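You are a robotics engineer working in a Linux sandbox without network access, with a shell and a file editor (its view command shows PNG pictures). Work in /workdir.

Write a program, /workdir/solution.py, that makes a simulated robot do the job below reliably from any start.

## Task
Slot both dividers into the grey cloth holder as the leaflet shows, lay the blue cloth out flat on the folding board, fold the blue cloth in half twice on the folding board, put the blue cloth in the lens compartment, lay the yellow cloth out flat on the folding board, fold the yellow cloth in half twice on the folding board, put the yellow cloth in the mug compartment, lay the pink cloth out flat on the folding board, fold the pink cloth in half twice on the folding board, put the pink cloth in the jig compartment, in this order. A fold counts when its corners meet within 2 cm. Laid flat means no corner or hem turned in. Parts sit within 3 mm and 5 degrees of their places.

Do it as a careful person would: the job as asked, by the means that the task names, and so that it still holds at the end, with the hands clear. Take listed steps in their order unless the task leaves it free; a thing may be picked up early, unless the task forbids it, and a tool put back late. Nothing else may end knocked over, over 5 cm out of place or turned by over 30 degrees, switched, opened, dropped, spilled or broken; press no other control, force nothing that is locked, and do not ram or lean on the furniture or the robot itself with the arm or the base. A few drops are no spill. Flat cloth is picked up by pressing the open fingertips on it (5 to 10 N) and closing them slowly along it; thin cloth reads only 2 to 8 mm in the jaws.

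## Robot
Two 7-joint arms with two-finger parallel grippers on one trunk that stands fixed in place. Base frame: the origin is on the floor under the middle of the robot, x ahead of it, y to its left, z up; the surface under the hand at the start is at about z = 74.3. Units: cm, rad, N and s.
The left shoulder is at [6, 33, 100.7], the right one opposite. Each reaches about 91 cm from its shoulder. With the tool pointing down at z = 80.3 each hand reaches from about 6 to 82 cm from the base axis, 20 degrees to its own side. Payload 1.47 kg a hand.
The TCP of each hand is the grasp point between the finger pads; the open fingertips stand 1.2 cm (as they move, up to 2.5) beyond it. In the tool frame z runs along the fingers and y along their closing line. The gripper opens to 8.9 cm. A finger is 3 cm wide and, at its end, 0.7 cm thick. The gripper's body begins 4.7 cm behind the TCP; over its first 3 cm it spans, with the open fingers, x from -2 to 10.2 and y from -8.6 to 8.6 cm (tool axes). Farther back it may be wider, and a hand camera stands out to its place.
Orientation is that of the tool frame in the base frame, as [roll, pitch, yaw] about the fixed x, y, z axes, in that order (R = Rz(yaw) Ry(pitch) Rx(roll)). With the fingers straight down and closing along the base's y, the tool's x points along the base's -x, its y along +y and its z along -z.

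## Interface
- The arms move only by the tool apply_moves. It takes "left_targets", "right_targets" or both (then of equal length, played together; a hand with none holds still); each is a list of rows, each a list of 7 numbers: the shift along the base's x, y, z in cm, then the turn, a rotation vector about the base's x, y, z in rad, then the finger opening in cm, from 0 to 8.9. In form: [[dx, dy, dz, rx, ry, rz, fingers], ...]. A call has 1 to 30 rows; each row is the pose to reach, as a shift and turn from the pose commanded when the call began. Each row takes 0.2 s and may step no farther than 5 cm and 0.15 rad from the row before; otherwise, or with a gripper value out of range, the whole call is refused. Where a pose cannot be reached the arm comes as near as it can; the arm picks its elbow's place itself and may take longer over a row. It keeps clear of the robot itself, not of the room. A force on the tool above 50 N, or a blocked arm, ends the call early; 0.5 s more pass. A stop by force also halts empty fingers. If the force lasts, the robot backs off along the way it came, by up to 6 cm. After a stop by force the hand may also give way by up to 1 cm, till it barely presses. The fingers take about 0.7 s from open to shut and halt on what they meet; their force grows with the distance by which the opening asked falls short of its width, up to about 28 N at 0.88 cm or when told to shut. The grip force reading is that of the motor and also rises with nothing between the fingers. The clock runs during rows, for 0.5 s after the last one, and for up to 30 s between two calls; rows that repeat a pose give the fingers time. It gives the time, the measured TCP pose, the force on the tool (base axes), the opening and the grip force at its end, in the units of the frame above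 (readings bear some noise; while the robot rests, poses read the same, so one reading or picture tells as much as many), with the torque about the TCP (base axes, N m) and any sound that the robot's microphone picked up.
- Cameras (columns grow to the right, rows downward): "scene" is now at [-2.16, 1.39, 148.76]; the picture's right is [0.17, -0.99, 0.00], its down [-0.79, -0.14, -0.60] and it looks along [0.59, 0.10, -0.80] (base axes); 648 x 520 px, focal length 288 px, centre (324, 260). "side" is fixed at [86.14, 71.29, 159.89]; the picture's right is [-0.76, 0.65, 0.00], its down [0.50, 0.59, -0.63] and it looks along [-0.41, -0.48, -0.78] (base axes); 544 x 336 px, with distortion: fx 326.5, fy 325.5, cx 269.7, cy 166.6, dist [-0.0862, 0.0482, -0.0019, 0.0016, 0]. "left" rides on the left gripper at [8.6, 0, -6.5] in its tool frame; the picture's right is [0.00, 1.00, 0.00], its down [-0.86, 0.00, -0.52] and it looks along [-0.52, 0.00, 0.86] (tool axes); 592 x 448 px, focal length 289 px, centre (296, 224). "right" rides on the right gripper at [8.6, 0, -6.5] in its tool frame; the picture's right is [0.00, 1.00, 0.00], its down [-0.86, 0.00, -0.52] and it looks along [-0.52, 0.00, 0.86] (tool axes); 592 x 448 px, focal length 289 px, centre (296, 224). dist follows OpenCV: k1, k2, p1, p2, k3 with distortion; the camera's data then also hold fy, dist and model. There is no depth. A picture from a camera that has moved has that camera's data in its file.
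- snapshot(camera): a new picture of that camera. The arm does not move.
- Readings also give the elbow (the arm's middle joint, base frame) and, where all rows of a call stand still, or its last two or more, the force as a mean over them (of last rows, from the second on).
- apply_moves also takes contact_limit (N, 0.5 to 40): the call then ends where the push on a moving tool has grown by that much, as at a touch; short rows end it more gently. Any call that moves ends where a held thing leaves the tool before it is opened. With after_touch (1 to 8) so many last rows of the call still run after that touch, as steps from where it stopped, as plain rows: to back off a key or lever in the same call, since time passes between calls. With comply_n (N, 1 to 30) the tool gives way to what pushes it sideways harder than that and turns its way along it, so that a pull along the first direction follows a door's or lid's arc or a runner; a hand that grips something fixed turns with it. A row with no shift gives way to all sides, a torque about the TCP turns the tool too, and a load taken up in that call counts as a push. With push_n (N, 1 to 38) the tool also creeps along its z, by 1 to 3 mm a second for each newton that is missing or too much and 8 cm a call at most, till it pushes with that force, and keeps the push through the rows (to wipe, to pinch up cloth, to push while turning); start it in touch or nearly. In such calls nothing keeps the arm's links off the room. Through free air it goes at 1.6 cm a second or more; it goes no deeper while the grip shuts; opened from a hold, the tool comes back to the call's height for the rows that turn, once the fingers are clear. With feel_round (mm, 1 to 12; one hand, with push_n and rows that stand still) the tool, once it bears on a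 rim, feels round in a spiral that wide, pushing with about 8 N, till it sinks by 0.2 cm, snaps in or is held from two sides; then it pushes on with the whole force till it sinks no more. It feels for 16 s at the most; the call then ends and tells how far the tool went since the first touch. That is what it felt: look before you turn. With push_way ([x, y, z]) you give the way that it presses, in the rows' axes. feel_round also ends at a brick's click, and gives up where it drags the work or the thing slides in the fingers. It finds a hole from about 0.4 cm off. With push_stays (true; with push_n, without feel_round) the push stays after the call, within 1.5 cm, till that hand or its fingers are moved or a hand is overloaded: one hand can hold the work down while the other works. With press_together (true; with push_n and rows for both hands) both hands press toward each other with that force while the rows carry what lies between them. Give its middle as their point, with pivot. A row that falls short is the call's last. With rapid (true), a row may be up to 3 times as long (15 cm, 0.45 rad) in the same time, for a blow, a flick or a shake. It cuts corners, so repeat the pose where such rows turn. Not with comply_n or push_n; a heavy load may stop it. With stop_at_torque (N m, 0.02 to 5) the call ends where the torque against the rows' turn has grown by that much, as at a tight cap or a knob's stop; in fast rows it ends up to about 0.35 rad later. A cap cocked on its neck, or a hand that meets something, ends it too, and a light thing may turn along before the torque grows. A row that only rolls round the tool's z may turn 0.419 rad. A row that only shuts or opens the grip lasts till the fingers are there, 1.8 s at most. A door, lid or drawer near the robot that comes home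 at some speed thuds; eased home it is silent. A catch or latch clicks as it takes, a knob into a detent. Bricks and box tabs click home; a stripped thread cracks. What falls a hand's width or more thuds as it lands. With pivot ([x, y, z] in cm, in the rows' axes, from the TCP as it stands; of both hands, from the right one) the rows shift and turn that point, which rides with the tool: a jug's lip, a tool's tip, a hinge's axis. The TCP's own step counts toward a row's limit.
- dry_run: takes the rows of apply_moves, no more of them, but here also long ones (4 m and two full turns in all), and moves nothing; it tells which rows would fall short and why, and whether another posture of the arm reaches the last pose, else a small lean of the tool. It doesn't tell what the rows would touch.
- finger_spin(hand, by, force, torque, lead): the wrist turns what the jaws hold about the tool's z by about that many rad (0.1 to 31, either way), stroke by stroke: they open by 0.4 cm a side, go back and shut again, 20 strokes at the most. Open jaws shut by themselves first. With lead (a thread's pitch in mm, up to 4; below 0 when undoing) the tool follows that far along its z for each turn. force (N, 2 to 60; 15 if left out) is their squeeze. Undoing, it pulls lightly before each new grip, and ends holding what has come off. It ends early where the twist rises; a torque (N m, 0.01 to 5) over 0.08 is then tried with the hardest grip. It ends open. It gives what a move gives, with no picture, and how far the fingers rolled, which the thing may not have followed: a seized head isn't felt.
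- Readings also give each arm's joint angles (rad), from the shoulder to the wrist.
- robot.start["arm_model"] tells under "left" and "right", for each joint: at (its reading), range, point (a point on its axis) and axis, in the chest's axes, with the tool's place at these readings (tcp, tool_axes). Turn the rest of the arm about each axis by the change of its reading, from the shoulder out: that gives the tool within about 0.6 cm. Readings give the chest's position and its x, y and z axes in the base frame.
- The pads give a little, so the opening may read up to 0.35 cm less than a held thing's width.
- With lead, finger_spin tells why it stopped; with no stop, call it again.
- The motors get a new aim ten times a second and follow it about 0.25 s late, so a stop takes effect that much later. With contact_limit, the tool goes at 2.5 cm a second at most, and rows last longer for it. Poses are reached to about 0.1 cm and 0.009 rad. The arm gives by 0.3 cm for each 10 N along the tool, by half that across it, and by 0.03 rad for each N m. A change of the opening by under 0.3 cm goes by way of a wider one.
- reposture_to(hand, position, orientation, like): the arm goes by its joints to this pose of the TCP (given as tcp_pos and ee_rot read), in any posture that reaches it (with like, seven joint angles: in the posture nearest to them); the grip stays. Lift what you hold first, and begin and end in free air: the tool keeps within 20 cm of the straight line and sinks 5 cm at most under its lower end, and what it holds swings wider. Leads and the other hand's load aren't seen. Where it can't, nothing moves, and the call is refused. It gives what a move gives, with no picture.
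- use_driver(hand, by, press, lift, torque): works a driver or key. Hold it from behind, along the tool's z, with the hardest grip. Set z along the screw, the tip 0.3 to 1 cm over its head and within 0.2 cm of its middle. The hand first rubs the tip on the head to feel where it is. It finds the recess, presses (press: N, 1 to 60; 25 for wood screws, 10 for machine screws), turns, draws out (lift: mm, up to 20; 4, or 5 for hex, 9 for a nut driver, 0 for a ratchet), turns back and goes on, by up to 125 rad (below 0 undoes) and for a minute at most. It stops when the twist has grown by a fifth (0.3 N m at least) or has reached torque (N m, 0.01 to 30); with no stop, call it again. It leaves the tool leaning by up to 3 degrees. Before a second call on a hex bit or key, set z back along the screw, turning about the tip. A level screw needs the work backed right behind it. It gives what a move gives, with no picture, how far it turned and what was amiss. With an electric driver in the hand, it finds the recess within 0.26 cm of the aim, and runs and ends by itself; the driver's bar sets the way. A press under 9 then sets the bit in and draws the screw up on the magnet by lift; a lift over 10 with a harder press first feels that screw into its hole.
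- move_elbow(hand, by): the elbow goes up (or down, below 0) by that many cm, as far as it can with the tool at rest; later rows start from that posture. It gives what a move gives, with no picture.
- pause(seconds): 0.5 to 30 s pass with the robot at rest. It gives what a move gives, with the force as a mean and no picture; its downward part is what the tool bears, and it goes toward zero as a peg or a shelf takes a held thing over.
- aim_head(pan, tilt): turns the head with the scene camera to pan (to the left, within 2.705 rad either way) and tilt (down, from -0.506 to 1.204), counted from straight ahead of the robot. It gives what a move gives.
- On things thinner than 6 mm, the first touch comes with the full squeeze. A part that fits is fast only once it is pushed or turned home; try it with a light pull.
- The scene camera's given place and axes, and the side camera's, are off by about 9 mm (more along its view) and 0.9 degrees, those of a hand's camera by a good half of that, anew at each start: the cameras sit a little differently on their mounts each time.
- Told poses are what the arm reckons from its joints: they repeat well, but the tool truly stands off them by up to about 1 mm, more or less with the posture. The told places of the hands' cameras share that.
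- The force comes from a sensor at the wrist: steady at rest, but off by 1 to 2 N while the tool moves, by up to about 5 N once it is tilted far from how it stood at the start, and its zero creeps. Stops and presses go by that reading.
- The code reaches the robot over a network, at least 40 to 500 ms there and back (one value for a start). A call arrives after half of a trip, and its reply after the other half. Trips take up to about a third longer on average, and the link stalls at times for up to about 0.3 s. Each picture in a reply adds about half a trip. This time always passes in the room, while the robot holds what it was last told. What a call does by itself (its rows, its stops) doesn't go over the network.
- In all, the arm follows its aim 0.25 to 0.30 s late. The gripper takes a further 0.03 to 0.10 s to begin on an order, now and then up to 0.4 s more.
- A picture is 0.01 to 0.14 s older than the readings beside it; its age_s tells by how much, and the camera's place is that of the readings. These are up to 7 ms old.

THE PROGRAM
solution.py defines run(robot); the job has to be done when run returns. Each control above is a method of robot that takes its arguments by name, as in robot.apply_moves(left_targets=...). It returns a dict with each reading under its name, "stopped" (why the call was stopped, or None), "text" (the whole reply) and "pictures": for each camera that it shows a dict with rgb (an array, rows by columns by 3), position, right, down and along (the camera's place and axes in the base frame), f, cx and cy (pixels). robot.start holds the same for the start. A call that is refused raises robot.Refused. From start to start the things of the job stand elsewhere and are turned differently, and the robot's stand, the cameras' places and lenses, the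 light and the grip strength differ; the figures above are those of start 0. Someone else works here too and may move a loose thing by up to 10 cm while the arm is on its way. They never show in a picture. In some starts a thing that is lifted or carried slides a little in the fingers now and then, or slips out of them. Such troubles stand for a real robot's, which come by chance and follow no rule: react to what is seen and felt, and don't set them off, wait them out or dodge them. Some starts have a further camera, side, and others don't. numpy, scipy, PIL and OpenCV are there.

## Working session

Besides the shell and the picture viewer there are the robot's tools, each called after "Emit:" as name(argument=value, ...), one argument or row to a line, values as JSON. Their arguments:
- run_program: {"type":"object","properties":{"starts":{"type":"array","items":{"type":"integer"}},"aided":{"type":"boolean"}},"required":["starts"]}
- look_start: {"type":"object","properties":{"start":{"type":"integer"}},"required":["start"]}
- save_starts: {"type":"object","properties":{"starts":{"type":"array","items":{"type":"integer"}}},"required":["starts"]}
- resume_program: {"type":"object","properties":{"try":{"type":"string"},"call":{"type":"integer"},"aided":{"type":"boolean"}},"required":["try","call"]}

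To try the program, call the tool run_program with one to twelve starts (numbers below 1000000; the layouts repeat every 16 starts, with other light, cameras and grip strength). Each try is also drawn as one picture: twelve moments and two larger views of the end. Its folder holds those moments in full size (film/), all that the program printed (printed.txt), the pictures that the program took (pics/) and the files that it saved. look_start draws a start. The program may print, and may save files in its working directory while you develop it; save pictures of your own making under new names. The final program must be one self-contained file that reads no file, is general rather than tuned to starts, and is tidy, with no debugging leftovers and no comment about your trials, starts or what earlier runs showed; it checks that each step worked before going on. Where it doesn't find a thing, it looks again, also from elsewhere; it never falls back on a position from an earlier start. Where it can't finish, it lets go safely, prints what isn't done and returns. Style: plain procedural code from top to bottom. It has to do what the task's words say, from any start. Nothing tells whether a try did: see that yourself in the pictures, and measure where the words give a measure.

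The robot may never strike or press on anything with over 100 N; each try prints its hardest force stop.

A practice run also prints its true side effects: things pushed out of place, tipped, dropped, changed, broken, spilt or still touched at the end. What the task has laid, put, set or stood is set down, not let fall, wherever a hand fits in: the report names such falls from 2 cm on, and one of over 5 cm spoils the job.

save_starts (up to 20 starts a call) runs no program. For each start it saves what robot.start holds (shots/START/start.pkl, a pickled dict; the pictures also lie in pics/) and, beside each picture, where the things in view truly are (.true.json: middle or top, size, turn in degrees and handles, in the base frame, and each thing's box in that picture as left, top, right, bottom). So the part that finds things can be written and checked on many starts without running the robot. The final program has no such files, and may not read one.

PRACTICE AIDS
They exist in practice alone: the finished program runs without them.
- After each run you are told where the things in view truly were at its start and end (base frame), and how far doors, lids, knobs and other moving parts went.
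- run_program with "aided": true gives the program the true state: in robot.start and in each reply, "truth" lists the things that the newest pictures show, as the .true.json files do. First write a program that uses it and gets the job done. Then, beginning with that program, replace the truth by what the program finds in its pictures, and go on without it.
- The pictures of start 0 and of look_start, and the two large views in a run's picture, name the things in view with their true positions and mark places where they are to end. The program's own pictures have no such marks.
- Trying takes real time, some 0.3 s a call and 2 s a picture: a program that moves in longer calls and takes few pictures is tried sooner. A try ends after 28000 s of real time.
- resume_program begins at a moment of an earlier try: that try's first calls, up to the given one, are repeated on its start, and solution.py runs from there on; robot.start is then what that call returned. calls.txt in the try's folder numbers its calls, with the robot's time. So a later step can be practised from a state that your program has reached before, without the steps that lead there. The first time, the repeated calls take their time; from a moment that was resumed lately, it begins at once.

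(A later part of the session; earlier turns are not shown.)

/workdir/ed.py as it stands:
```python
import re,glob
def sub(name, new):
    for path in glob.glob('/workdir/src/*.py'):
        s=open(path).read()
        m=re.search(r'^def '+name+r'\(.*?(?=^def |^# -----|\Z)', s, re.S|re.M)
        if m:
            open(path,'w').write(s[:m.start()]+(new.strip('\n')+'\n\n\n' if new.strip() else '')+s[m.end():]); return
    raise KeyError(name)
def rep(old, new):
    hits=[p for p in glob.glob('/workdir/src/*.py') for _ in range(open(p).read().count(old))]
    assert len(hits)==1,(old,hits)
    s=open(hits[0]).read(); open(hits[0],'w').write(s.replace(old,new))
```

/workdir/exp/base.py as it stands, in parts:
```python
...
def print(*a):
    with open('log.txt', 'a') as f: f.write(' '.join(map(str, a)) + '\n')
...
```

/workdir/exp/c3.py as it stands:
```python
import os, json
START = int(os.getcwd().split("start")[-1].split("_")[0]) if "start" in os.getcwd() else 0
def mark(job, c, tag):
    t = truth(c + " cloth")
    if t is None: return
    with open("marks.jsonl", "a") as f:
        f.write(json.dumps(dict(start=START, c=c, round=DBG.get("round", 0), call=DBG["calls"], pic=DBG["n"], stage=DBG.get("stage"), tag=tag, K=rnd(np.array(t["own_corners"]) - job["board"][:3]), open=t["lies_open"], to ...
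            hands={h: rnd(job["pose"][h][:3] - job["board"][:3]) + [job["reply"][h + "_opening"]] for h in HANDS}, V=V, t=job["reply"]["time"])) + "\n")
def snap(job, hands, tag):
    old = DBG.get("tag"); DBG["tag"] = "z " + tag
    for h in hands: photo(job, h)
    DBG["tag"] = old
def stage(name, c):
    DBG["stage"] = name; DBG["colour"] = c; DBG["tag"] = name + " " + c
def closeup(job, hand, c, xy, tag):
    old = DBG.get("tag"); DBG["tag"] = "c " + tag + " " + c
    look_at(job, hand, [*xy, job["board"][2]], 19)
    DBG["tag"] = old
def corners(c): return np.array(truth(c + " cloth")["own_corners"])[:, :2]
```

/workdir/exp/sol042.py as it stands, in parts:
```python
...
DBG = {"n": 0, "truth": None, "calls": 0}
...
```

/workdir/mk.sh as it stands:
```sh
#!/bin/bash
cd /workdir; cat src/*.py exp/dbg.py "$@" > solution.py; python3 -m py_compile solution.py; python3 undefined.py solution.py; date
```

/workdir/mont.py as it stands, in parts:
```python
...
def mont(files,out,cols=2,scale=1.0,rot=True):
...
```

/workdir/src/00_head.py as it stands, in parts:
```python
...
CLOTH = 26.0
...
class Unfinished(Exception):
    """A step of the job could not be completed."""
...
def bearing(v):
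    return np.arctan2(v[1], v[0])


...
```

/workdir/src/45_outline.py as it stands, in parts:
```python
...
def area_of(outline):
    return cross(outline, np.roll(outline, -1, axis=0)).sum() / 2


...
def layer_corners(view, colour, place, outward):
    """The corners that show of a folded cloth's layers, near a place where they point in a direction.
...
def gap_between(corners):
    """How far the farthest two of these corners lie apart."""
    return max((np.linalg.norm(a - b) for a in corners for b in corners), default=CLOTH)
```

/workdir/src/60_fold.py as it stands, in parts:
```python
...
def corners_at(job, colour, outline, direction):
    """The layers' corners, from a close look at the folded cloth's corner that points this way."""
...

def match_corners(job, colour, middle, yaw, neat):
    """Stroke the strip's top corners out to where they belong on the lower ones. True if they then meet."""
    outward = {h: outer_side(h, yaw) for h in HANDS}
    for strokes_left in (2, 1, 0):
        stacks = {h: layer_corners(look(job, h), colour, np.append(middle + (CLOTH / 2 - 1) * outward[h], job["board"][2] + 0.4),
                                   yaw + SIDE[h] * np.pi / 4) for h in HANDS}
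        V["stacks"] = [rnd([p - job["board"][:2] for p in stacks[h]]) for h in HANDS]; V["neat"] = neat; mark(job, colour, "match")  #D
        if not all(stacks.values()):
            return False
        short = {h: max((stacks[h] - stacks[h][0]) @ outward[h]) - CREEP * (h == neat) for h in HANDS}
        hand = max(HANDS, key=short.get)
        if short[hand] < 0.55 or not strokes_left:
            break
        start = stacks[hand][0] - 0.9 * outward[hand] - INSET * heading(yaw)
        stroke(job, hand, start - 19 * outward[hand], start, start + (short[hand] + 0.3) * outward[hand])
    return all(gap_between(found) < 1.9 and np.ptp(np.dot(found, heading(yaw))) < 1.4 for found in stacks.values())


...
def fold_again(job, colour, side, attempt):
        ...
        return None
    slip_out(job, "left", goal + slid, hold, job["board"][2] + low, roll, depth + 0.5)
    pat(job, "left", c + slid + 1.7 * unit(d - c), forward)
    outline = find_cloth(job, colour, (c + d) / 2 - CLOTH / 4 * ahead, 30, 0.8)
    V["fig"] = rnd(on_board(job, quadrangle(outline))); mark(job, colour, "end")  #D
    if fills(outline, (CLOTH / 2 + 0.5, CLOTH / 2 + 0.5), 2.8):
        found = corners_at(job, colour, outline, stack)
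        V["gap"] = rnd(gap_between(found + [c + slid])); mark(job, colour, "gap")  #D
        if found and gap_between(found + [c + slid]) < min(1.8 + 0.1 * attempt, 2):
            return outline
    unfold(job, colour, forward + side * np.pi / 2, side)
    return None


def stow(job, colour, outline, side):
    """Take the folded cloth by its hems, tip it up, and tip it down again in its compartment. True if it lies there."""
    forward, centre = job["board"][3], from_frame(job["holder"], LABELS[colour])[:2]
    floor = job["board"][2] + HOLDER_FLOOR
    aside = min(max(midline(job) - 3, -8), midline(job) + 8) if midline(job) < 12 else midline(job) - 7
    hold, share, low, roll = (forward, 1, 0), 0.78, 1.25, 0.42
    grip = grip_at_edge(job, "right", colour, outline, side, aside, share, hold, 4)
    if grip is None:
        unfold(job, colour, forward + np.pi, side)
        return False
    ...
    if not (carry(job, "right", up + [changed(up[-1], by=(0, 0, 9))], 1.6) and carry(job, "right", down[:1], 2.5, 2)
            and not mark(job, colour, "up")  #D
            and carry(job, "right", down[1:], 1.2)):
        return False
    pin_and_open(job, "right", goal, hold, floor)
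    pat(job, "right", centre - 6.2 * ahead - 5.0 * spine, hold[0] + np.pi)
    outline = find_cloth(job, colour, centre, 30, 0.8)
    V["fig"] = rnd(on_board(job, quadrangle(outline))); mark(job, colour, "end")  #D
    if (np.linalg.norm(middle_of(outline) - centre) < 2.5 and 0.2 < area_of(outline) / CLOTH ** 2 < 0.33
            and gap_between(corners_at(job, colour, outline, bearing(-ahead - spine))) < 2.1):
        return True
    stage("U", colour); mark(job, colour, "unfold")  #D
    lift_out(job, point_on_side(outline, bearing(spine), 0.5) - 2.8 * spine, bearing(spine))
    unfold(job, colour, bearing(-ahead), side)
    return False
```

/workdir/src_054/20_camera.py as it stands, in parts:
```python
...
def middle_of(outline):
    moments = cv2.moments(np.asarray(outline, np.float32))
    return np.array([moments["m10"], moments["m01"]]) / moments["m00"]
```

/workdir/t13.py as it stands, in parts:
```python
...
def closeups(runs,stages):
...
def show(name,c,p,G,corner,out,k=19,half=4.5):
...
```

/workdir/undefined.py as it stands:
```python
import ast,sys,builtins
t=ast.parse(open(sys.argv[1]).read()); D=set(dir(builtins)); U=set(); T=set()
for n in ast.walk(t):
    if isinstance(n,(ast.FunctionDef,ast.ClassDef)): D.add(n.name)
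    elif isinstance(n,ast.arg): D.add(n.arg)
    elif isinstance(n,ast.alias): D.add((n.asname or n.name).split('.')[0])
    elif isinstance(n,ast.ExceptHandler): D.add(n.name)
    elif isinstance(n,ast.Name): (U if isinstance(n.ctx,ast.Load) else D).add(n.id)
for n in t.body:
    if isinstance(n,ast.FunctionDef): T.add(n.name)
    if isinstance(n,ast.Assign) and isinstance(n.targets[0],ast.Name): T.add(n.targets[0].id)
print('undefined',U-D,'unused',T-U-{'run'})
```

```bash
cd /workdir && head -30 t16.py; cat > t21.py <<'EOF'
from t16 import *
R={'F2':[],'S':[]}
for st in R:
  for name,c,p,G,place,out in closeups([int(x) for x in sys.argv[1].split(',')],[st]):
    g=gap_between(layer_corners(p,c,place,out)); d=np.linalg.norm((G[:,None]-G[None])[...,:2],axis=2).max()
    R[st].append((round(float(g),1),round(float(d),1),name))
  print(st,' '.join('%.1f/%.1f%s'%(g,d,'*'+n if d>2.04 and g<2.1 else '') for g,d,n in sorted(R[st])))
EOF
python3 t21.py 51,52,54
```

```text
from t13 import *
from st import rounds,idx
def matches(runs):
  for n in runs:
    for name,L,t in rounds(n):
      for m in L:
        if m['tag']!='match': continue
        K=m['K'][idx(t)]
        for k,(G,sg) in enumerate(((K[:2],1),(K[:1:-1],-1))):
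            p=load(f"runs/{n:03d}_start{m['start']}/p{m['pic']-1+k:03d}.pkl"); G=G+p['known']['board'][:3]
            yield f"{name} {m['pic']-1+k} M",m['c'],p,G,np.array([G[0,0],G[0,1]-.7*sg,74.7]),sg*np.pi/4
if __name__=='__main__':
    N=[int(a) for a in sys.argv[1].split(',')]
    R=[show(*x,k=19,half=5) for x in list(closeups(N,sys.argv[2].split(',')))+list(matches(N))]
    print(len(R),' '.join(f'{a:.1f}/{b:.1f}' for a,b,_,_ in sorted(R,key=lambda r:-abs(r[0]-r[1]))[:20]))
    mont([r[3] for r in sorted(R,key=lambda r:-abs(r[0]-r[1]))[:16]],'view/a.png',8,1)
F2 0.0/1.1 0.0/1.2 0.1/0.7 0.1/0.9 0.1/0.9 0.1/1.0 0.1/1.3 0.1/1.4 0.1/1.7 0.1/1.7 0.1/2.0 0.1/2.8*51:177p 109 F2 0.1/3.6*54:209y 108 F2 0.1/4.6*51:191b 040 F2 0.2/1.4 0.4/0.7 0.4/1.2 0.5/0.8 0.5/0.8 0.6/0.8 0.6/0.9 0.6/1.1 0.7/1.0 0.7/1.0 0.7/1.4 0.8/0.8 0.8/0.9 0.8/1.1 0.8/1.2 0.8/1.7 0.9/1.3 0.9/1.5 1.0/1.0 1.0/1.1 1.0/1.4 1.1/1.0 1.1/1.3 1.1/2.5*52:197b 070 F2 1.2/1.2 1.2/1.3 1.2/1.3 1.3/1.6 1.3/1.8 1.4/1.4 1.4/1.6 1.4/1.7 1.4/1.8 1.4/2.6*52:193b 064 F2 1.5/1.4 1.5/1.4 1.5/1.5 1.6/1.6 1.6/1.7 1.7/1.7 1.7/2.1*51:182b 040 F2 2.0/2.4*54:217b 045 F2 2.1/2.0 2.1/2.1 2.1/2.5 2.2/2.6 2.3/2.2 2.3/2.5 2.3/3.1 2.6/2.6 2.9/2.9 3.1/3.1
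S 0.1/0.8 0.1/1.4 0.1/2.7*54:210b 134 S 0.1/4.1*54:209y 111 S 0.1/4.7*51:191b 043 S 0.3/1.1 0.4/1.3 0.5/0.5 0.5/0.6 0.5/0.8 0.6/0.8 0.6/0.9 0.7/0.7 0.8/0.8 0.8/1.0 0.9/1.0 0.9/2.2*52:204b 039 S 1.0/1.1 1.0/1.8 1.1/1.0 1.1/1.1 1.1/1.2 1.2/1.1 1.2/1.7 1.2/1.9 1.2/2.1*54:217p 128 S 1.3/1.5 1.3/1.6 1.3/1.8 1.3/1.9 1.4/1.3 1.4/1.3 1.4/1.4 1.4/1.5 1.4/1.5 1.4/1.6 1.4/1.8 1.5/1.5 1.5/1.5 1.5/1.6 1.5/1.7 1.5/2.4*54:217y 103 S 1.7/1.8 1.7/2.7*54:222p 129 S 2.0/2.1*54:215p 095 S 2.1/2.0 2.2/2.2 2.5/2.6 2.7/2.7
```

```bash
cd /workdir && cat t13.py; cat > t22.py <<'EOF'
from t16 import *
want=sys.argv[2].split(',')
R=[show(*x,k=26,half=5) for x in closeups([int(a) for a in sys.argv[1].split(',')],['F2','S']) if any(w in x[0] for w in want)]
mont([r[3] for r in R],'view/a.png',6,1)
EOF
python3 t22.py 51,52,54 "210b 134,209y 111,191b 043,222p 129,217y 103,217p 128,204b 039,177p 109,209y 108,191b 040,197b 070,193b 064"
```

```text
from off import *
import json,glob,sys
D=lambda K,n=2:np.linalg.norm((K[:,None]-K[None])[...,:n],axis=2).max()
P=dict(thr=0.006,noise=2.0,lev=0.7,arm=3.0,disc=9,cov=0.37,z=0.5,z4=0.8,near=4.0,b1=1.2,b2=3.5)
def closeups(runs,stages):
    for n in runs:
        for d in sorted(glob.glob(f'runs/{n:03d}_*')):
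            M=[m for m in map(json.loads,open(d+'/marks.jsonl')) if (m['stage'],m['tag'])==('L','end')]
            for l in open(d+'/log.txt'):
                w=l.split()
                if len(w)>9 and w[1]=='photo' and w[4]=='c' and w[5] in stages:
                    p=load(f'{d}/{w[2]}.pkl'); c=w[6]; corner=np.array([float(w[7]),float(w[8])]); out=float(w[9])
                    if c+' cloth' not in p['T']: continue
                    K=np.array([m for m in M if m['pic']<int(w[2][1:])][-1]['K']); i=[int(np.argmax(K[:,0]*sx+K[:,1]*sy)) for sx,sy in ((-1,1),(1,1),(1,-1),(-1,-1))]
                    K=np.array(p['T'][c+' cloth']['own_corners'])[i]
                    K=K if w[5]!='F1' else K[:2] if out>0 else K[:1:-1]
                    yield f"{n}:{d.split('start')[1]}{c[0]} {w[2][1:]} {w[5]}",c,p,K,np.append(corner,74.3+(P['z'] if w[5]=='F1' else P['z4'])),out
def show(name,c,p,G,corner,out,k=19,half=4.5):
    T=np.array(layer_corners(p,c,corner,out)); S=[]; est=D(T) if len(T) else -1
    mid=corner[:2]-1.5*heading(out)
    pts=level_grid(mid-half,mid+half,corner[2],k); im=resample(p,p['rgb'].astype(np.float32),pts)[0]; mask=resample(p,cloth_share(p,c),pts)[0]>0.5
    g=im.mean(axis=2); med=np.median(g[mask])
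    im=np.clip(np.where(mask[...,None],np.clip((g/med-1)*2.5+1,0.2,2)[...,None]*np.array([130,130,130]),[60,90,60]),0,255).astype(np.uint8)
    px=lambda q:tuple(int(x) for x in ((q[:2]-mid+half)*k).round())
    for q in S: cv2.circle(im,px(q),2,(0,255,0),1)
    for j,q in enumerate(T): cv2.circle(im,px(q),5,(0,200,255) if j else (255,255,0),1)
    for q in G: cv2.circle(im,px(on_level(p,project(p,q),corner[2])),2,(255,0,0),-1)
    err=np.linalg.norm(T[0]-G[-1,:2]) if len(T) else 9
    return D(G),est,err,label(label(up(im),f"{name}"),f"{D(G):.1f} est {est:.1f} e{err:.1f}",30)
if __name__=='__main__':
    for a in sys.argv[3:]: P[a.split('=')[0]]=float(a.split('=')[1])
    R=[show(*x) for x in closeups([int(a) for a in sys.argv[1].split(',')],sys.argv[2].split(','))]
    print(' '.join(f'{a:.1f}/{b:.1f}' for a,b,_,_ in sorted(R,key=lambda r:-r[0]))); print('top err',np.sort([r[2] for r in R])[::-1][:12])
    mont([r[3] for r in sorted(R,key=lambda r:-max(abs(r[0]-r[1]),r[2]))[:27]],'view/a.png',9,1)
```

View /workdir/view/a.png

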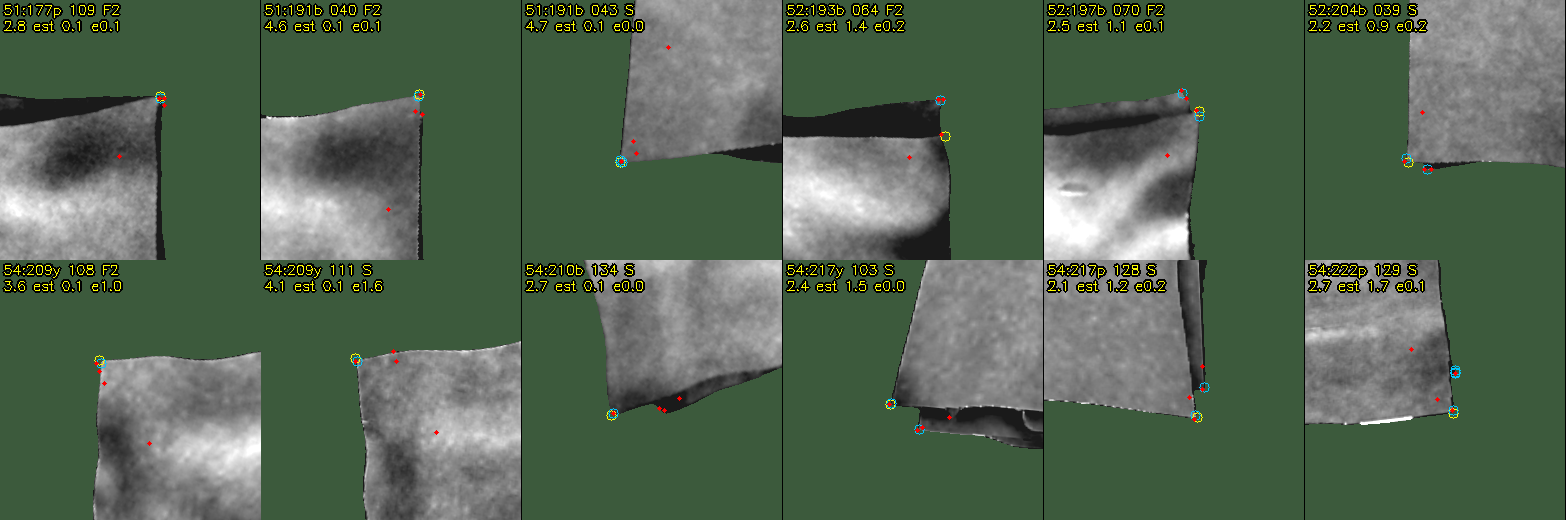

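```bash
cd /workdir && cat > /tmp/e4.py <<'EOF'
import sys; sys.path.insert(0,'/workdir')
from ed import *
rep("def stow(job, colour, outline, side):","def stow(job, colour, outline, side, attempt):")
rep("stow(job, colour, outline, side):\n            return","stow(job, colour, outline, side, attempt):\n            return")
rep("""    if (np.linalg.norm(middle_of(outline) - centre) < 2.5 and 0.2 < area_of(outline) / CLOTH ** 2 < 0.33
            and gap_between(corners_at(job, colour, outline, bearing(-ahead - spine))) < 2.1):
        return True
""","""    if np.linalg.norm(middle_of(outline) - centre) < 2.5 and 0.2 < area_of(outline) / CLOTH ** 2 < 0.33:
        gap = gap_between(corners_at(job, colour, outline, bearing(-ahead - spine)))
        if gap < allowed_gap(attempt) and (gap > 0.25 or attempt > 3):       # a lone corner may hide any others
            return True
""")
rep("gap_between(found + [c + slid]) < min(1.8 + 0.1 * attempt, 2):","gap_between(found + [c + slid]) < allowed_gap(attempt):")
rep('''def match_corners(job''','''def allowed_gap(attempt):
    """How far apart the corners of a fold may be seen to lie. The first attempts are held to more than is asked."""
    return min(1.85 + 0.05 * attempt, 2)


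def match_corners(job''')
EOF
python3 /tmp/e4.py; cat > exp/e28.py <<'EOF'
END = 2300
def variants(job, colour, n): pass
_find_cloth = find_cloth
def find_cloth(job, *a):
    if job["reply"]["time"] > END: raise Unfinished("time")
    return _find_cloth(job, *a)
_allowed = allowed_gap
def allowed_gap(attempt):
    return 0 if DBG["colour"] == "pink" and DBG["stage"] == "S" else _allowed(attempt)
EOF
./mk.sh exp/c3.py exp/e28.py; tail -30 fake.py
```

```text
undefined set() unused {'traced', 'closeup', 'layout', '_photo'}
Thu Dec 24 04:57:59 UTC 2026
        R=Rotation.from_euler('xyz',s.r[camera+'_ee_rot']).as_matrix()
        p=dict(position=np.array(s.r[camera+'_tcp_pos'])+R@[8.6,0,-6.5],right=R@[0,1,0],down=R@unit([-.86,0,-.52]),along=R@unit([-.52,0,.86]),f=289,cx=296,cy=224,camera=camera,rgb=np.full((448,592,3),60,np.uint8))
        v=mounted(p,{}); P=np.array(s.poly,float); P=np.concatenate([np.linspace(a,b,40) for a,b in zip(P,np.roll(P,-1,0))])
        px=np.clip(project(v,np.column_stack([P+[45,3.5],np.full(len(P),74.6)])),-3000,3000)
        cv2.fillPoly(p['rgb'],[px.round().astype(np.int32)],(60,110,200))
        return dict(s.r,pictures={camera:p})
rb=Fake(); job=connect(rb)
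job.update(board=np.array([45,3.5,74.3,0]),holder=np.array([47.5,-33.5,74.4,0]),table=74.0,front=-19,slotted=2,others=[],level={h:74.3 for h in HANDS})
def box(a,b,c,d): return [(a,c),(b,c),(b,d),(a,d)]
def T(name,poly,f):
    rb.poly=poly; t=rb.r['time']
    if 'stage' in globals(): stage('L','blue')
    try: r=f(find_cloth(job,'blue',job['board'][:2])); print(name,'ok',None if r is None else np.shape(r) or r,'%.0fs'%(rb.r['time']-t))
    except Unfinished as e: print(name,'unfinished',e)
    except Exception: print(name); traceback.print_exc()
    rb.r['time']=0
sq=box(-13,13,-13,13); strip=box(-5,8,-13,13)
T('lay',[(-13,-13),(13,-13),(13,8),(8,13),(-13,13)],lambda o:lay_out(job,'blue',True))
T('F1',box(-13,8,-13,13),lambda o:fold_once(job,'blue',o,0))
for side in (1,-1):
    T('peel',strip,lambda o:peel(job,'blue',0.0))
    T('unfold',box(-6,7,-6,7),lambda o:unfold(job,'blue',1.57,side))
    _sh=shove
    def shove(*a): _sh(*a); rb.poly=NEXT
    NEXT=box(-21.2,4.8,-2,11); T('F2',strip,lambda o:fold_again(job,'blue',side,0))
    rb.held=.45; NEXT=box(-21.2,-8,-13,0); T('S',box(-6,7,-6,7),lambda o:stow(job,'blue',o,side)); rb.held=.3
    shove=_sh
_lc=layer_corners
def layer_corners(v,c,p,o): return [p[:2]-heading(o)*.8,p[:2]+heading(o)*.8]
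T('match',strip,lambda o:match_corners(job,'blue',np.array([53,3.5]),0.0,'left'))
```

```bash
cd /workdir && sed -i "s/stow(job,'blue',o,side))/stow(job,'blue',o,side,0))/" fake.py && time python3 fake.py && cp -r src src_055
```

```text
lay unfinished time
F1 ok 1 93s
peel ok None 135s
unfold ok None 196s
F2 ok None 359s
S ok False 322s
peel ok None 132s
unfold ok None 222s
F2 ok None 385s
S ok False 352s
match ok True 58s
real	0m12.280s
user	0m11.703s
sys	0m0.912s
```

Emit:
run_program(
  starts=[224,225,226,228,229,230,231,232,234,237,238,239],
  aided=true,
)

```text
start 224: the program ran to its end; ended at 2373 s after 1085 calls; force stops 1, the hardest at 50 N; side effects: none; picture: runs/055_start224/film.png
truly, at the start (base frame, cm): green divider middle [69.0, 13.5, 76.6], turned -90.0 degrees; orange divider middle [73.0, 13.5, 76.6], turned -90.0 degrees; blue cloth middle [42.8, 45.5, 75.4], its own corners [[47.9, 37.5, 75.8], [54.5, 53.0, 74.2], [35.3, 55.5, 74.1], [33.3, 38.0, 74.4]], 47% lying open; folding board top [50.0, 13.5, 74.3], turned 90.0 degrees; lens compartment top [43.9, -14.9, 74.4], turned 90.0 degrees; yellow cloth middle [54.8, 43.5, 75.5], its own corners [[49.5, 34.4, 74.1], [58.7, 34.6, 74.1], [60.0, 50.8, 74.1], [49.6, 49.2, 74.1]], 31% lying open; mug compartment top [43.9, -32.1, 74.4], turned 90.0 degrees; pink cloth middle [71.1, 47.4, 75.2], its own corners [[81.6, 38.5, 74.7], [78.9, 58.6, 74.1], [64.4, 56.0, 74.1], [61.1, 38.3, 74.1]], 51% lying open; jig compartment top [61.1, -14.9, 74.4], turned 90.0 degrees
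truly, at the end (base frame, cm): green divider middle [52.5, -23.5, 76.6], turned -90.0 degrees; orange divider middle [52.5, -23.5, 76.6], turned -180.0 degrees; blue cloth middle [44.2, -15.9, 75.0], its own corners [[49.4, -9.1, 75.8], [50.5, -9.9, 74.5], [50.4, -9.9, 75.1], [49.7, -10.0, 75.4]], 27% lying open; folding board top [50.0, 13.5, 74.3], turned 90.0 degrees; lens compartment top [43.9, -14.9, 74.4], turned 90.0 degrees; yellow cloth middle [52.1, 11.6, 74.6], its own corners [[39.5, -1.9, 74.6], [64.6, 1.4, 74.4], [64.3, 23.7, 74.4], [45.0, 20.7, 74.6]], 90% lying open; mug compartment top [43.9, -32.1, 74.4], turned 90.0 degrees; pink cloth middle [71.1, 47.3, 75.2], its own corners [[81.6, 38.5, 74.7], [78.9, 58.6, 74.1], [64.4, 56.1, 74.1], [61.6, 37.2, 74.1]], 52% lying open; jig compartment top [61.1, -14.9, 74.4], turned 90.0 degrees; leaflet middle [88.6, 15.2, 87.3], turned -96.0 degrees
Stopped, as time. Not done: lay out, fold and stow the yellow cloth; lay out, fold and stow the pink cloth

start 225: the program ran to its end; ended at 2319 s after 1099 calls; force stops 1, the hardest at 58 N; side effects: none; picture: runs/055_start225/film.png
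truly, at the start (base frame, cm): green divider middle [69.0, -1.5, 76.6], turned -90.0 degrees; orange divider middle [77.2, 0.7, 76.2], turned -89.0 degrees; blue cloth middle [42.3, 26.6, 75.4], its own corners [[49.4, 18.3, 74.1], [53.6, 33.0, 77.0], [33.2, 36.2, 74.1], [31.7, 15.2, 74.2]], 53% lying open; folding board top [50.0, -1.5, 74.3], turned 90.0 degrees; lens compartment top [43.9, -29.9, 74.4], turned 90.0 degrees; yellow cloth middle [54.8, 28.6, 75.5], its own corners [[49.1, 19.6, 74.1], [58.7, 19.6, 74.1], [60.0, 35.8, 74.1], [49.7, 34.2, 74.1]], 31% lying open; mug compartment top [43.9, -47.1, 74.4], turned 90.0 degrees; pink cloth middle [73.4, 33.4, 74.1], its own corners [[85.0, 18.2, 74.1], [88.5, 44.0, 74.2], [62.5, 47.7, 74.1], [59.8, 22.5, 76.7]], 100% lying open; jig compartment top [61.1, -29.9, 74.4], turned 90.0 degrees
truly, at the end (base frame, cm): green divider middle [52.5, -38.5, 76.6], turned -90.0 degrees; orange divider middle [52.5, -38.5, 76.6], turned -180.0 degrees; blue cloth middle [43.0, -30.4, 75.2], its own corners [[37.3, -23.6, 75.2], [37.2, -24.8, 75.2], [37.3, -24.7, 74.5], [38.3, -24.2, 75.7]], 26% lying open; folding board top [50.0, -1.5, 74.3], turned 90.0 degrees; lens compartment top [43.9, -29.9, 74.4], turned 90.0 degrees; yellow cloth middle [55.3, 28.3, 75.5], its own corners [[55.0, 18.5, 74.2], [59.8, 19.3, 74.1], [60.0, 35.8, 74.1], [49.5, 34.0, 74.1]], 30% lying open; mug compartment top [43.9, -47.1, 74.4], turned 90.0 degrees; pink cloth middle [73.4, 33.4, 74.1], its own corners [[85.0, 18.2, 74.1], [88.5, 44.0, 74.2], [62.5, 47.7, 74.1], [60.0, 22.6, 77.0]], 100% lying open; jig compartment top [61.1, -29.9, 74.4], turned 90.0 degrees
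Stopped, as time. Not done: lay out, fold and stow the blue cloth; lay out, fold and stow the yellow cloth; lay out, fold and stow the pink cloth

start 226: the program ran to its end; ended at 2327 s after 1048 calls; force stops 0; side effects: none; picture: runs/055_start226/film.png
truly, at the start (base frame, cm): green divider middle [59.0, -21.5, 76.6], turned -90.0 degrees; orange divider middle [63.0, -21.5, 76.6], turned -90.0 degrees; blue cloth middle [33.2, 11.3, 75.5], its own corners [[40.1, 2.6, 77.0], [45.5, 19.4, 74.2], [25.6, 20.7, 74.1], [27.1, 0.9, 74.3]], 44% lying open; folding board top [40.0, -21.5, 74.3], turned 90.0 degrees; lens compartment top [33.9, -49.9, 74.4], turned 90.0 degrees; yellow cloth middle [44.8, 8.5, 75.5], its own corners [[39.1, -0.5, 74.1], [48.6, -0.4, 74.1], [50.0, 15.8, 74.1], [39.6, 14.2, 74.1]], 31% lying open; mug compartment top [33.9, -67.1, 74.4], turned 90.0 degrees; pink cloth middle [63.1, 11.6, 74.2], its own corners [[75.2, -3.1, 74.1], [77.8, 22.6, 74.2], [51.7, 25.6, 74.1], [49.7, 0.0, 76.1]], 100% lying open; jig compartment top [51.1, -49.9, 74.4], turned 90.0 degrees; leaflet middle [75.1, -25.7, 87.3], turned -92.0 degrees
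truly, at the end (base frame, cm): green divider middle [42.5, -58.6, 76.6], turned -90.0 degrees; orange divider middle [42.5, -58.5, 76.6], turned -180.0 degrees; blue cloth middle [33.7, -50.0, 75.1], its own corners [[39.9, -43.8, 75.0], [39.9, -44.1, 75.3], [40.1, -45.3, 75.5], [38.0, -44.6, 74.5]], 25% lying open; folding board top [40.0, -21.5, 74.3], turned 90.0 degrees; lens compartment top [33.9, -49.9, 74.4], turned 90.0 degrees; yellow cloth middle [36.7, -23.2, 75.7], its own corners [[43.1, -20.0, 75.3], [40.3, -19.0, 74.4], [42.7, -18.7, 74.4], [43.6, -21.0, 75.1]], 19% lying open; mug compartment top [33.9, -67.1, 74.4], turned 90.0 degrees; pink cloth middle [63.1, 11.5, 74.1], its own corners [[75.2, -3.1, 74.1], [77.8, 22.6, 74.2], [51.7, 25.6, 74.1], [49.3, -0.2, 74.4]], 100% lying open; jig compartment top [51.1, -49.9, 74.4], turned 90.0 degrees; leaflet middle [75.1, -25.7, 87.3], turned -92.0 degrees
Stopped, as time. Not done: lay out, fold and stow the yellow cloth; lay out, fold and stow the pink cloth

start 228: the program ran to its end; ended at 2328 s after 1071 calls; force stops 0; side effects: none; picture: runs/055_start228/film.png
truly, at the start (base frame, cm): green divider middle [64.0, -6.5, 76.6], turned -90.0 degrees; orange divider middle [67.9, -6.8, 76.6], turned -90.0 degrees; blue cloth middle [35.3, 20.9, 75.2], its own corners [[38.3, 11.6, 74.1], [44.9, 29.6, 76.2], [28.0, 30.6, 74.1], [25.9, 11.8, 74.3]], 50% lying open; folding board top [45.0, -6.5, 74.3], turned 90.0 degrees; lens compartment top [38.9, -34.9, 74.4], turned 90.0 degrees; yellow cloth middle [49.8, 23.5, 75.5], its own corners [[44.6, 14.4, 74.1], [53.7, 14.6, 74.1], [55.0, 30.8, 74.1], [44.6, 29.2, 74.1]], 31% lying open; mug compartment top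 [38.9, -52.1, 74.4], turned 90.0 degrees; pink cloth middle [69.0, 25.8, 74.1], its own corners [[83.0, 12.8, 74.1], [82.2, 38.8, 74.2], [55.9, 38.3, 74.1], [56.7, 12.6, 74.2]], 100% lying open; jig compartment top [56.1, -34.9, 74.4], turned 90.0 degrees
truly, at the end (base frame, cm): green divider middle [47.5, -43.5, 76.6], turned -90.0 degrees; orange divider middle [47.5, -43.5, 76.6], turned 180.0 degrees; blue cloth middle [39.3, -36.1, 74.9], its own corners [[45.5, -29.4, 74.8], [44.8, -29.7, 74.6], [45.0, -30.3, 75.2], [45.0, -29.8, 75.1]], 27% lying open; folding board top [45.0, -6.5, 74.3], turned 90.0 degrees; lens compartment top [38.9, -34.9, 74.4], turned 90.0 degrees; yellow cloth middle [38.2, -51.5, 75.0], its own corners [[32.7, -46.7, 75.3], [32.4, -45.6, 75.1], [31.9, -45.6, 74.8], [32.8, -45.2, 74.5]], 27% lying open; mug compartment top [38.9, -52.1, 74.4], turned 90.0 degrees; pink cloth middle [52.9, -6.1, 75.0], its own corners [[47.4, -19.8, 74.8], [46.7, -15.4, 75.1], [51.0, -5.4, 75.3], [47.6, -1.1, 75.4]], 37% lying open; jig compartment top [56.1, -34.9, 74.4], turned 90.0 degrees; leaflet middle [82.6, -12.2, 87.3], turned -94.0 degrees
Stopped, as time. Not done: lay out, fold and stow the pink cloth

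start 229: the program ran to its end; ended at 2327 s after 1029 calls; force stops 0; side effects: none; picture: runs/055_start229/film.png
truly, at the start (base frame, cm): green divider middle [64.0, 3.5, 76.6], turned -90.0 degrees; orange divider middle [68.0, 3.5, 76.6], turned -90.0 degrees; blue cloth middle [35.7, 30.3, 75.4], its own corners [[42.7, 25.4, 74.1], [43.9, 39.5, 76.7], [27.9, 39.1, 74.1], [29.2, 20.8, 74.1]], 44% lying open; folding board top [45.0, 3.5, 74.3], turned 90.0 degrees; lens compartment top [38.9, -24.9, 74.4], turned 90.0 degrees; yellow cloth middle [49.8, 33.5, 75.5], its own corners [[44.1, 24.5, 74.1], [53.7, 24.6, 74.1], [55.0, 40.8, 74.1], [44.6, 39.2, 74.1]], 31% lying open; mug compartment top [38.9, -42.1, 74.4], turned 90.0 degrees; pink cloth middle [65.0, 32.4, 75.5], its own corners [[60.4, 24.2, 74.1], [67.0, 21.6, 74.2], [68.9, 42.7, 74.3], [59.6, 39.9, 74.1]], 32% lying open; jig compartment top [56.1, -24.9, 74.4], turned 90.0 degrees
truly, at the end (base frame, cm): green divider middle [47.5, -33.6, 76.6], turned -90.0 degrees; orange divider middle [47.4, -33.5, 76.6], turned 180.0 degrees; blue cloth middle [38.8, -25.8, 75.0], its own corners [[32.1, -20.2, 75.2], [32.6, -20.2, 74.5], [32.6, -20.7, 75.8], [32.5, -20.6, 75.3]], 27% lying open; folding board top [45.0, 3.5, 74.3], turned 90.0 degrees; lens compartment top [38.9, -24.9, 74.4], turned 90.0 degrees; yellow cloth middle [45.0, 3.5, 74.6], its own corners [[32.2, -9.0, 75.1], [31.5, 15.0, 74.4], [57.0, 16.2, 74.4], [57.6, -8.9, 74.4]], 95% lying open; mug compartment top [38.9, -42.1, 74.4], turned 90.0 degrees; pink cloth middle [65.0, 32.4, 75.5], its own corners [[60.7, 24.0, 74.1], [67.0, 21.6, 74.2], [68.9, 42.7, 74.3], [59.6, 39.9, 74.1]],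 32% lying open; jig compartment top [56.1, -24.9, 74.4], turned 90.0 degrees; leaflet middle [82.9, -2.6, 87.3], turned -90.0 degrees
Stopped, as time. Not done: lay out, fold and stow the yellow cloth; lay out, fold and stow the pink cloth

start 230: the program ran to its end; ended at 2341 s after 1105 calls; force stops 0; side effects: none; picture: runs/055_start230/film.png
truly, at the start (base frame, cm): green divider middle [69.0, 3.5, 76.6], turned -90.0 degrees; orange divider middle [73.0, 3.5, 76.6], turned -90.0 degrees; blue cloth middle [42.0, 37.3, 75.3], its own corners [[48.7, 29.6, 74.1], [53.2, 46.7, 74.4], [34.3, 47.1, 76.3], [33.0, 29.3, 74.4]], 50% lying open; folding board top [50.0, 3.5, 74.3], turned 90.0 degrees; lens compartment top [43.9, -24.9, 74.4], turned 90.0 degrees; yellow cloth middle [54.8, 33.5, 75.5], its own corners [[49.1, 24.6, 74.1], [58.7, 24.6, 74.1], [60.0, 40.8, 74.1], [49.6, 39.2, 74.1]], 31% lying open; mug compartment top [43.9, -42.1, 74.4], turned 90.0 degrees; pink cloth middle [73.8, 37.7, 75.2], its own corners [[82.4, 28.5, 74.1], [82.1, 48.1, 74.1], [66.2, 46.8, 74.1], [63.6, 29.1, 74.1]], 50% lying open; jig compartment top [61.1, -24.9, 74.4], turned 90.0 degrees
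truly, at the end (base frame, cm): green divider middle [52.5, -33.5, 76.6], turned -90.0 degrees; orange divider middle [52.5, -33.5, 76.6], turned 180.0 degrees; blue cloth middle [43.1, -25.3, 75.0], its own corners [[37.8, -19.5, 75.6], [37.0, -19.1, 75.1], [37.0, -18.9, 74.8], [37.0, -19.5, 74.5]], 28% lying open; folding board top [50.0, 3.5, 74.3], turned 90.0 degrees; lens compartment top [43.9, -24.9, 74.4], turned 90.0 degrees; yellow cloth middle [44.3, -42.7, 75.0], its own corners [[38.2, -37.0, 74.7], [39.9, -39.5, 75.2], [37.5, -37.1, 75.2], [37.3, -37.2, 74.7]], 27% lying open; mug compartment top [43.9, -42.1, 74.4], turned 90.0 degrees; pink cloth middle [57.1, 4.6, 75.2], its own corners [[55.3, 19.6, 75.0], [59.3, 16.4, 75.1], [62.2, -1.4, 77.0], [49.8, -4.7, 74.4]], 40% lying open; jig compartment top [61.1, -24.9, 74.4], turned 90.0 degrees; leaflet middle [89.3, 7.5, 87.3], turned -89.0 degrees
Stopped, as time. Not done: lay out, fold and stow the pink cloth

start 231: the program ran to its end; ended at 2375 s after 1071 calls; force stops 0; side effects: none; picture: runs/055_start231/film.png
truly, at the start (base frame, cm): green divider middle [64.0, -1.5, 76.6], turned -90.0 degrees; orange divider middle [68.0, -1.5, 76.6], turned -90.0 degrees; blue cloth middle [37.6, 30.0, 75.6], its own corners [[44.1, 23.2, 76.3], [49.0, 38.5, 75.2], [30.2, 40.3, 75.3], [29.0, 19.4, 74.8]], 44% lying open; folding board top [45.0, -1.5, 74.3], turned 90.0 degrees; lens compartment top [38.9, -29.9, 74.4], turned 90.0 degrees; yellow cloth middle [49.8, 28.5, 75.5], its own corners [[44.1, 19.5, 74.1], [53.7, 19.6, 74.1], [55.0, 35.8, 74.1], [44.6, 34.2, 74.1]], 31% lying open; mug compartment top [38.9, -47.1, 74.4], turned 90.0 degrees; pink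 cloth middle [67.1, 31.9, 75.2], its own corners [[75.2, 23.7, 74.6], [74.8, 41.8, 74.1], [57.6, 40.5, 74.1], [57.9, 22.5, 74.1]], 47% lying open; jig compartment top [56.1, -29.9, 74.4], turned 90.0 degrees; leaflet middle [81.4, 4.8, 87.3], turned -89.0 degrees
truly, at the end (base frame, cm): green divider middle [47.5, -38.6, 76.6], turned -90.0 degrees; orange divider middle [47.5, -38.5, 76.6], turned -180.0 degrees; blue cloth middle [46.1, -2.8, 74.7], its own corners [[53.0, -13.4, 74.4], [57.0, 11.3, 74.9], [31.4, 7.0, 74.4], [40.2, -10.9, 74.4]], 86% lying open; folding board top [45.0, -1.5, 74.3], turned 90.0 degrees; lens compartment top [38.9, -29.9, 74.4], turned 90.0 degrees; yellow cloth middle [49.9, 28.3, 75.4], its own corners [[46.3, 18.3, 74.1], [54.6, 19.4, 74.1], [55.0, 36.0, 74.1], [44.2, 33.8, 74.1]], 33% lying open; mug compartment top [38.9, -47.1, 74.4], turned 90.0 degrees; pink cloth middle [67.1, 31.9, 75.2], its own corners [[75.2, 23.7, 74.6], [74.8, 41.8, 74.1], [57.6, 40.5, 74.1], [57.9, 22.5, 74.1]], 47% lying open; jig compartment top [56.1, -29.9, 74.4], turned 90.0 degrees; leaflet middle [81.4, 4.8, 87.3], turned -89.0 degrees
Stopped, as time. Not done: lay out, fold and stow the blue cloth; lay out, fold and stow the yellow cloth; lay out, fold and stow the pink cloth

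start 232: the program ran to its end; ended at 2326 s after 922 calls; force stops 0; side effects: none; picture: runs/055_start232/film.png
truly, at the start (base frame, cm): green divider middle [64.0, 3.5, 76.6], turned -90.0 degrees; orange divider middle [68.0, 3.5, 76.6], turned -90.0 degrees; blue cloth middle [39.4, 35.0, 75.8], its own corners [[47.2, 26.9, 74.3], [49.6, 44.0, 75.1], [32.3, 44.8, 76.7], [32.8, 24.0, 74.2]], 47% lying open; folding board top [45.0, 3.5, 74.3], turned 90.0 degrees; lens compartment top [38.9, -24.9, 74.4], turned 90.0 degrees; yellow cloth middle [49.8, 33.5, 75.5], its own corners [[44.5, 24.3, 74.1], [53.7, 24.6, 74.1], [55.0, 40.8, 74.1], [44.6, 39.2, 74.1]], 31% lying open; mug compartment top [38.9, -42.1, 74.4], turned 90.0 degrees; pink cloth middle [65.4, 33.6, 75.3], its own corners [[74.3, 23.5, 74.1], [73.8, 44.3, 74.1], [57.9, 42.8, 74.1], [55.9, 25.4, 74.1]], 50% lying open; jig compartment top [56.1, -24.9, 74.4], turned 90.0 degrees; leaflet middle [81.6, -9.6, 87.3], turned -92.0 degrees
truly, at the end (base frame, cm): green divider middle [47.4, -33.5, 76.6], turned -90.0 degrees; orange divider middle [47.5, -33.5, 76.6], turned -180.0 degrees; blue cloth middle [44.7, 3.3, 74.5], its own corners [[57.9, -10.3, 74.4], [57.9, 15.4, 74.4], [32.5, 16.5, 74.5], [33.5, -7.2, 76.2]], 100% lying open; folding board top [45.0, 3.5, 74.3], turned 90.0 degrees; lens compartment top [38.9, -24.9, 74.4], turned 90.0 degrees; yellow cloth middle [50.1, 32.7, 75.3], its own corners [[49.7, 22.5, 74.1], [56.3, 24.4, 74.1], [55.0, 40.9, 74.1], [43.2, 36.8, 74.1]], 34% lying open; mug compartment top [38.9, -42.1, 74.4], turned 90.0 degrees; pink cloth middle [65.4, 33.6, 75.2], its own corners [[74.3, 23.5, 74.1], [73.8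, 44.3, 74.1], [57.9, 42.8, 74.1], [56.7, 23.7, 74.1]], 51% lying open; jig compartment top [56.1, -24.9, 74.4], turned 90.0 degrees; leaflet middle [81.6, -9.6, 87.3], turned -92.0 degrees
Stopped, as time. Not done: lay out, fold and stow the blue cloth; lay out, fold and stow the yellow cloth; lay out, fold and stow the pink cloth

start 234: the program ran to its end; ended at 2309 s after 1123 calls; force stops 0; side effects: none; picture: runs/055_start234/film.png
truly, at the start (base frame, cm): green divider middle [64.0, 3.5, 76.6], turned -90.0 degrees; orange divider middle [70.3, 3.2, 76.2], turned -91.0 degrees; blue cloth middle [38.0, 36.1, 75.3], its own corners [[45.8, 27.2, 76.0], [50.5, 44.4, 74.7], [31.5, 46.6, 74.1], [31.0, 23.9, 74.8]], 52% lying open; folding board top [45.0, 3.5, 74.3], turned 90.0 degrees; lens compartment top [38.9, -24.9, 74.4], turned 90.0 degrees; yellow cloth middle [49.8, 33.5, 75.5], its own corners [[44.0, 24.5, 74.1], [53.7, 24.6, 74.1], [55.0, 40.8, 74.1], [44.6, 39.2, 74.1]], 31% lying open; mug compartment top [38.9, -42.1, 74.4], turned 90.0 degrees; pink cloth middle [65.1, 35.2, 75.3], its own corners [[73.9, 25.0, 74.1], [73.3, 45.8, 74.1], [57.2, 44.5, 74.1], [55.6, 27.6, 74.1]], 50% lying open; jig compartment top [56.1, -24.9, 74.4], turned 90.0 degrees
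truly, at the end (base frame, cm): green divider middle [47.5, -33.5, 76.6], turned -90.0 degrees; orange divider middle [47.6, -33.4, 76.6], turned 180.0 degrees; blue cloth middle [38.8, -25.6, 74.9], its own corners [[44.9, -19.6, 74.5], [44.8, -19.3, 74.8], [45.3, -19.3, 75.0], [44.5, -20.1, 75.2]], 27% lying open; folding board top [45.0, 3.5, 74.3], turned 90.0 degrees; lens compartment top [38.9, -24.9, 74.4], turned 90.0 degrees; yellow cloth middle [38.6, -43.3, 75.0], its own corners [[32.0, -37.3, 74.5], [33.0, -37.4, 74.5], [33.8, -36.9, 74.9], [35.1, -37.7, 75.3]], 27% lying open; mug compartment top [38.9, -42.1, 74.4], turned 90.0 degrees; pink cloth middle [51.1, 2.2, 75.1], its own corners [[51.9, 17.2, 74.7], [59.1, 12.5, 74.4], [46.3, -7.0, 76.6], [44.6, -3.2, 74.4]], 41% lying open; jig compartment top [56.1, -24.9, 74.4], turned 90.0 degrees; leaflet middle [82.4, 2.2, 87.3], turned -89.0 degrees
Stopped, as time. Not done: lay out, fold and stow the pink cloth

start 237: the program ran to its end; ended at 2106 s after 1001 calls; force stops 0; side effects: none; picture: runs/055_start237/film.png
truly, at the start (base frame, cm): green divider middle [59.0, -31.5, 76.6], turned -90.0 degrees; orange divider middle [63.0, -31.5, 76.6], turned -90.0 degrees; blue cloth middle [34.0, 3.1, 75.6], its own corners [[41.7, -4.7, 76.8], [45.8, 12.1, 74.1], [25.0, 10.7, 75.1], [26.9, -10.1, 74.3]], 52% lying open; folding board top [40.0, -31.5, 74.3], turned 90.0 degrees; lens compartment top [33.9, -59.9, 74.4], turned 90.0 degrees; yellow cloth middle [44.8, -1.5, 75.5], its own corners [[39.0, -10.4, 74.1], [48.7, -10.4, 74.1], [50.0, 5.8, 74.1], [39.6, 4.2, 74.1]], 31% lying open; mug compartment top [33.9, -77.1, 74.4], turned 90.0 degrees;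 pink cloth middle [60.9, 2.4, 75.3], its own corners [[67.2, -5.4, 75.4], [72.3, 10.6, 74.1], [51.2, 9.8, 74.4], [50.9, -7.6, 74.1]], 48% lying open; jig compartment top [51.1, -59.9, 74.4], turned 90.0 degrees
truly, at the end (base frame, cm): green divider middle [40.5, -21.6, 76.5], turned 0.0 degrees; orange divider middle [63.0, -31.5, 76.6], turned -90.0 degrees; blue cloth middle [33.9, 3.1, 75.5], its own corners [[41.2, -5.8, 76.7], [45.8, 12.1, 74.1], [25.0, 10.7, 75.1], [26.9, -10.1, 74.3]], 52% lying open; folding board top [40.0, -31.5, 74.3], turned 90.0 degrees; lens compartment top [33.9, -59.9, 74.4], turned 90.0 degrees; yellow cloth middle [44.8, -1.5, 75.5], its own corners [[39.0, -10.5, 74.1], [48.7, -10.4, 74.1], [50.0, 5.8, 74.1], [39.6, 4.2, 74.1]], 31% lying open; mug compartment top [33.9, -77.1, 74.4], turned 90.0 degrees; pink cloth middle [60.9, 2.4, 75.3], its own corners [[67.2, -5.4, 75.4], [72.3, 10.6, 74.1], [51.2, 9.8, 74.4], [50.9, -7.6, 74.1]], 48% lying open; jig compartment top [51.1, -59.9, 74.4], turned 90.0 degrees; leaflet middle [79.0, -22.8, 87.3], turned -83.0 degrees
Stopped, as it would not go into its slots. Not done: slot the green divider; slot the orange divider; lay out, fold and stow the blue cloth; lay out, fold and stow the yellow cloth; lay out, fold and stow the pink cloth

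start 238: the program ran to its end; ended at 2323 s after 1066 calls; force stops 0; side effects: none; picture: runs/055_start238/film.png
truly, at the start (base frame, cm): green divider middle [69.0, 8.5, 76.6], turned -90.0 degrees; orange divider middle [73.0, 8.5, 76.6], turned -90.0 degrees; blue cloth middle [44.8, 41.0, 75.8], its own corners [[53.0, 32.8, 74.2], [53.5, 50.0, 76.5], [38.2, 51.1, 74.1], [38.3, 29.9, 74.1]], 46% lying open; folding board top [50.0, 8.5, 74.3], turned 90.0 degrees; lens compartment top [43.9, -19.9, 74.4], turned 90.0 degrees; yellow cloth middle [54.8, 38.5, 75.5], its own corners [[49.7, 29.2, 74.1], [58.7, 29.6, 74.1], [60.0, 45.8, 74.1], [49.6, 44.2, 74.1]], 31% lying open; mug compartment top [43.9, -37.1, 74.4], turned 90.0 degrees; pink cloth middle [73.5, 41.4, 74.1], its own corners [[89.7, 31.4, 74.1], [83.7, 56.6, 74.2], [58.4, 50.8, 75.1], [63.9, 26.1, 74.2]], 100% lying open; jig compartment top [61.1, -19.9, 74.4], turned 90.0 degrees
truly, at the end (base frame, cm): green divider middle [52.4, -28.5, 76.6], turned -90.0 degrees; orange divider middle [52.5, -28.4, 76.6], turned 180.0 degrees; blue cloth middle [43.6, -20.2, 74.9], its own corners [[37.5, -14.0, 75.8], [37.2, -14.2, 75.0], [38.3, -14.1, 74.9], [37.9, -14.2, 74.9]], 27% lying open; folding board top [50.0, 8.5, 74.3], turned 90.0 degrees; lens compartment top [43.9, -19.9, 74.4], turned 90.0 degrees; yellow cloth middle [49.8, 8.4, 74.6], its own corners [[62.6, -5.0, 74.4], [37.6, -4.4, 74.4], [37.4, 20.0, 74.4], [62.0, 20.3, 74.4]], 94% lying open; mug compartment top [43.9, -37.1, 74.4], turned 90.0 degrees; pink cloth middle [73.5, 41.4, 74.1], its own corners [[89.7, 31.4, 74.1], [83.7, 56.6, 74.2], [58.3, 50.9, 74.1], [64.1, 26.0, 74.2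]], 100% lying open; jig compartment top [61.1, -19.9, 74.4], turned 90.0 degrees; leaflet middle [87.1, 5.7, 87.3], turned -95.0 degrees
Stopped, as time. Not done: lay out, fold and stow the yellow cloth; lay out, fold and stow the pink cloth

start 239: the program ran to its end; ended at 2318 s after 1096 calls; force stops 0; side effects: none; picture: runs/055_start239/film.png
truly, at the start (base frame, cm): green divider middle [74.0, 2.9, 76.6], turned -90.0 degrees; orange divider middle [78.0, 3.5, 76.6], turned -90.0 degrees; blue cloth middle [50.0, 34.2, 76.0], its own corners [[56.5, 25.9, 74.1], [60.2, 42.3, 75.9], [43.0, 44.4, 76.2], [41.4, 22.9, 74.1]], 49% lying open; folding board top [55.0, 3.5, 74.3], turned 90.0 degrees; lens compartment top [48.9, -24.9, 74.4], turned 90.0 degrees; yellow cloth middle [59.8, 33.5, 75.5], its own corners [[54.3, 24.5, 74.1], [63.7, 24.6, 74.1], [65.0, 40.8, 74.1], [54.6, 39.2, 74.1]], 31% lying open; mug compartment top [48.9, -42.1, 74.4], turned 90.0 degrees; pink cloth middle [75.5, 34.7, 75.2], its own corners [[86.0, 25.6, 74.7], [84.2, 45.5, 74.1], [66.3, 43.2, 74.1], [67.4, 24.5, 74.1]], 51% lying open; jig compartment top [66.1, -24.9, 74.4], turned 90.0 degrees
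truly, at the end (base frame, cm): green divider middle [57.5, -33.5, 76.6], turned -90.0 degrees; orange divider middle [57.6, -33.4, 76.6], turned -180.0 degrees; blue cloth middle [48.3, -25.7, 75.1], its own corners [[43.1, -19.5, 75.4], [42.7, -19.1, 75.0], [42.8, -18.9, 74.6], [42.4, -19.9, 74.5]], 27% lying open; folding board top [55.0, 3.5, 74.3], turned 90.0 degrees; lens compartment top [48.9, -24.9, 74.4], turned 90.0 degrees; yellow cloth middle [48.5, -43.4, 74.9], its own corners [[41.8, -37.4, 74.9], [42.5, -37.5, 74.5], [42.8, -37.8, 75.3], [42.5, -37.4, 75.1]], 26% lying open; mug compartment top [48.9, -42.1, 74.4], turned 90.0 degrees; pink cloth middle [54.8, 1.6, 74.8], its own corners [[60.7, 13.7, 74.9], [60.5, -11.1, 75.7], [57.6, -10.1, 75.0], [60.7, 14.3, 75.9]], 48% lying open; jig compartment top [66.1, -24.9, 74.4], turned 90.0 degrees; leaflet middle [93.3, 3.6, 87.3], turned -81.0 degrees
Stopped, as time. Not done: lay out, fold and stow the pink cloth
```

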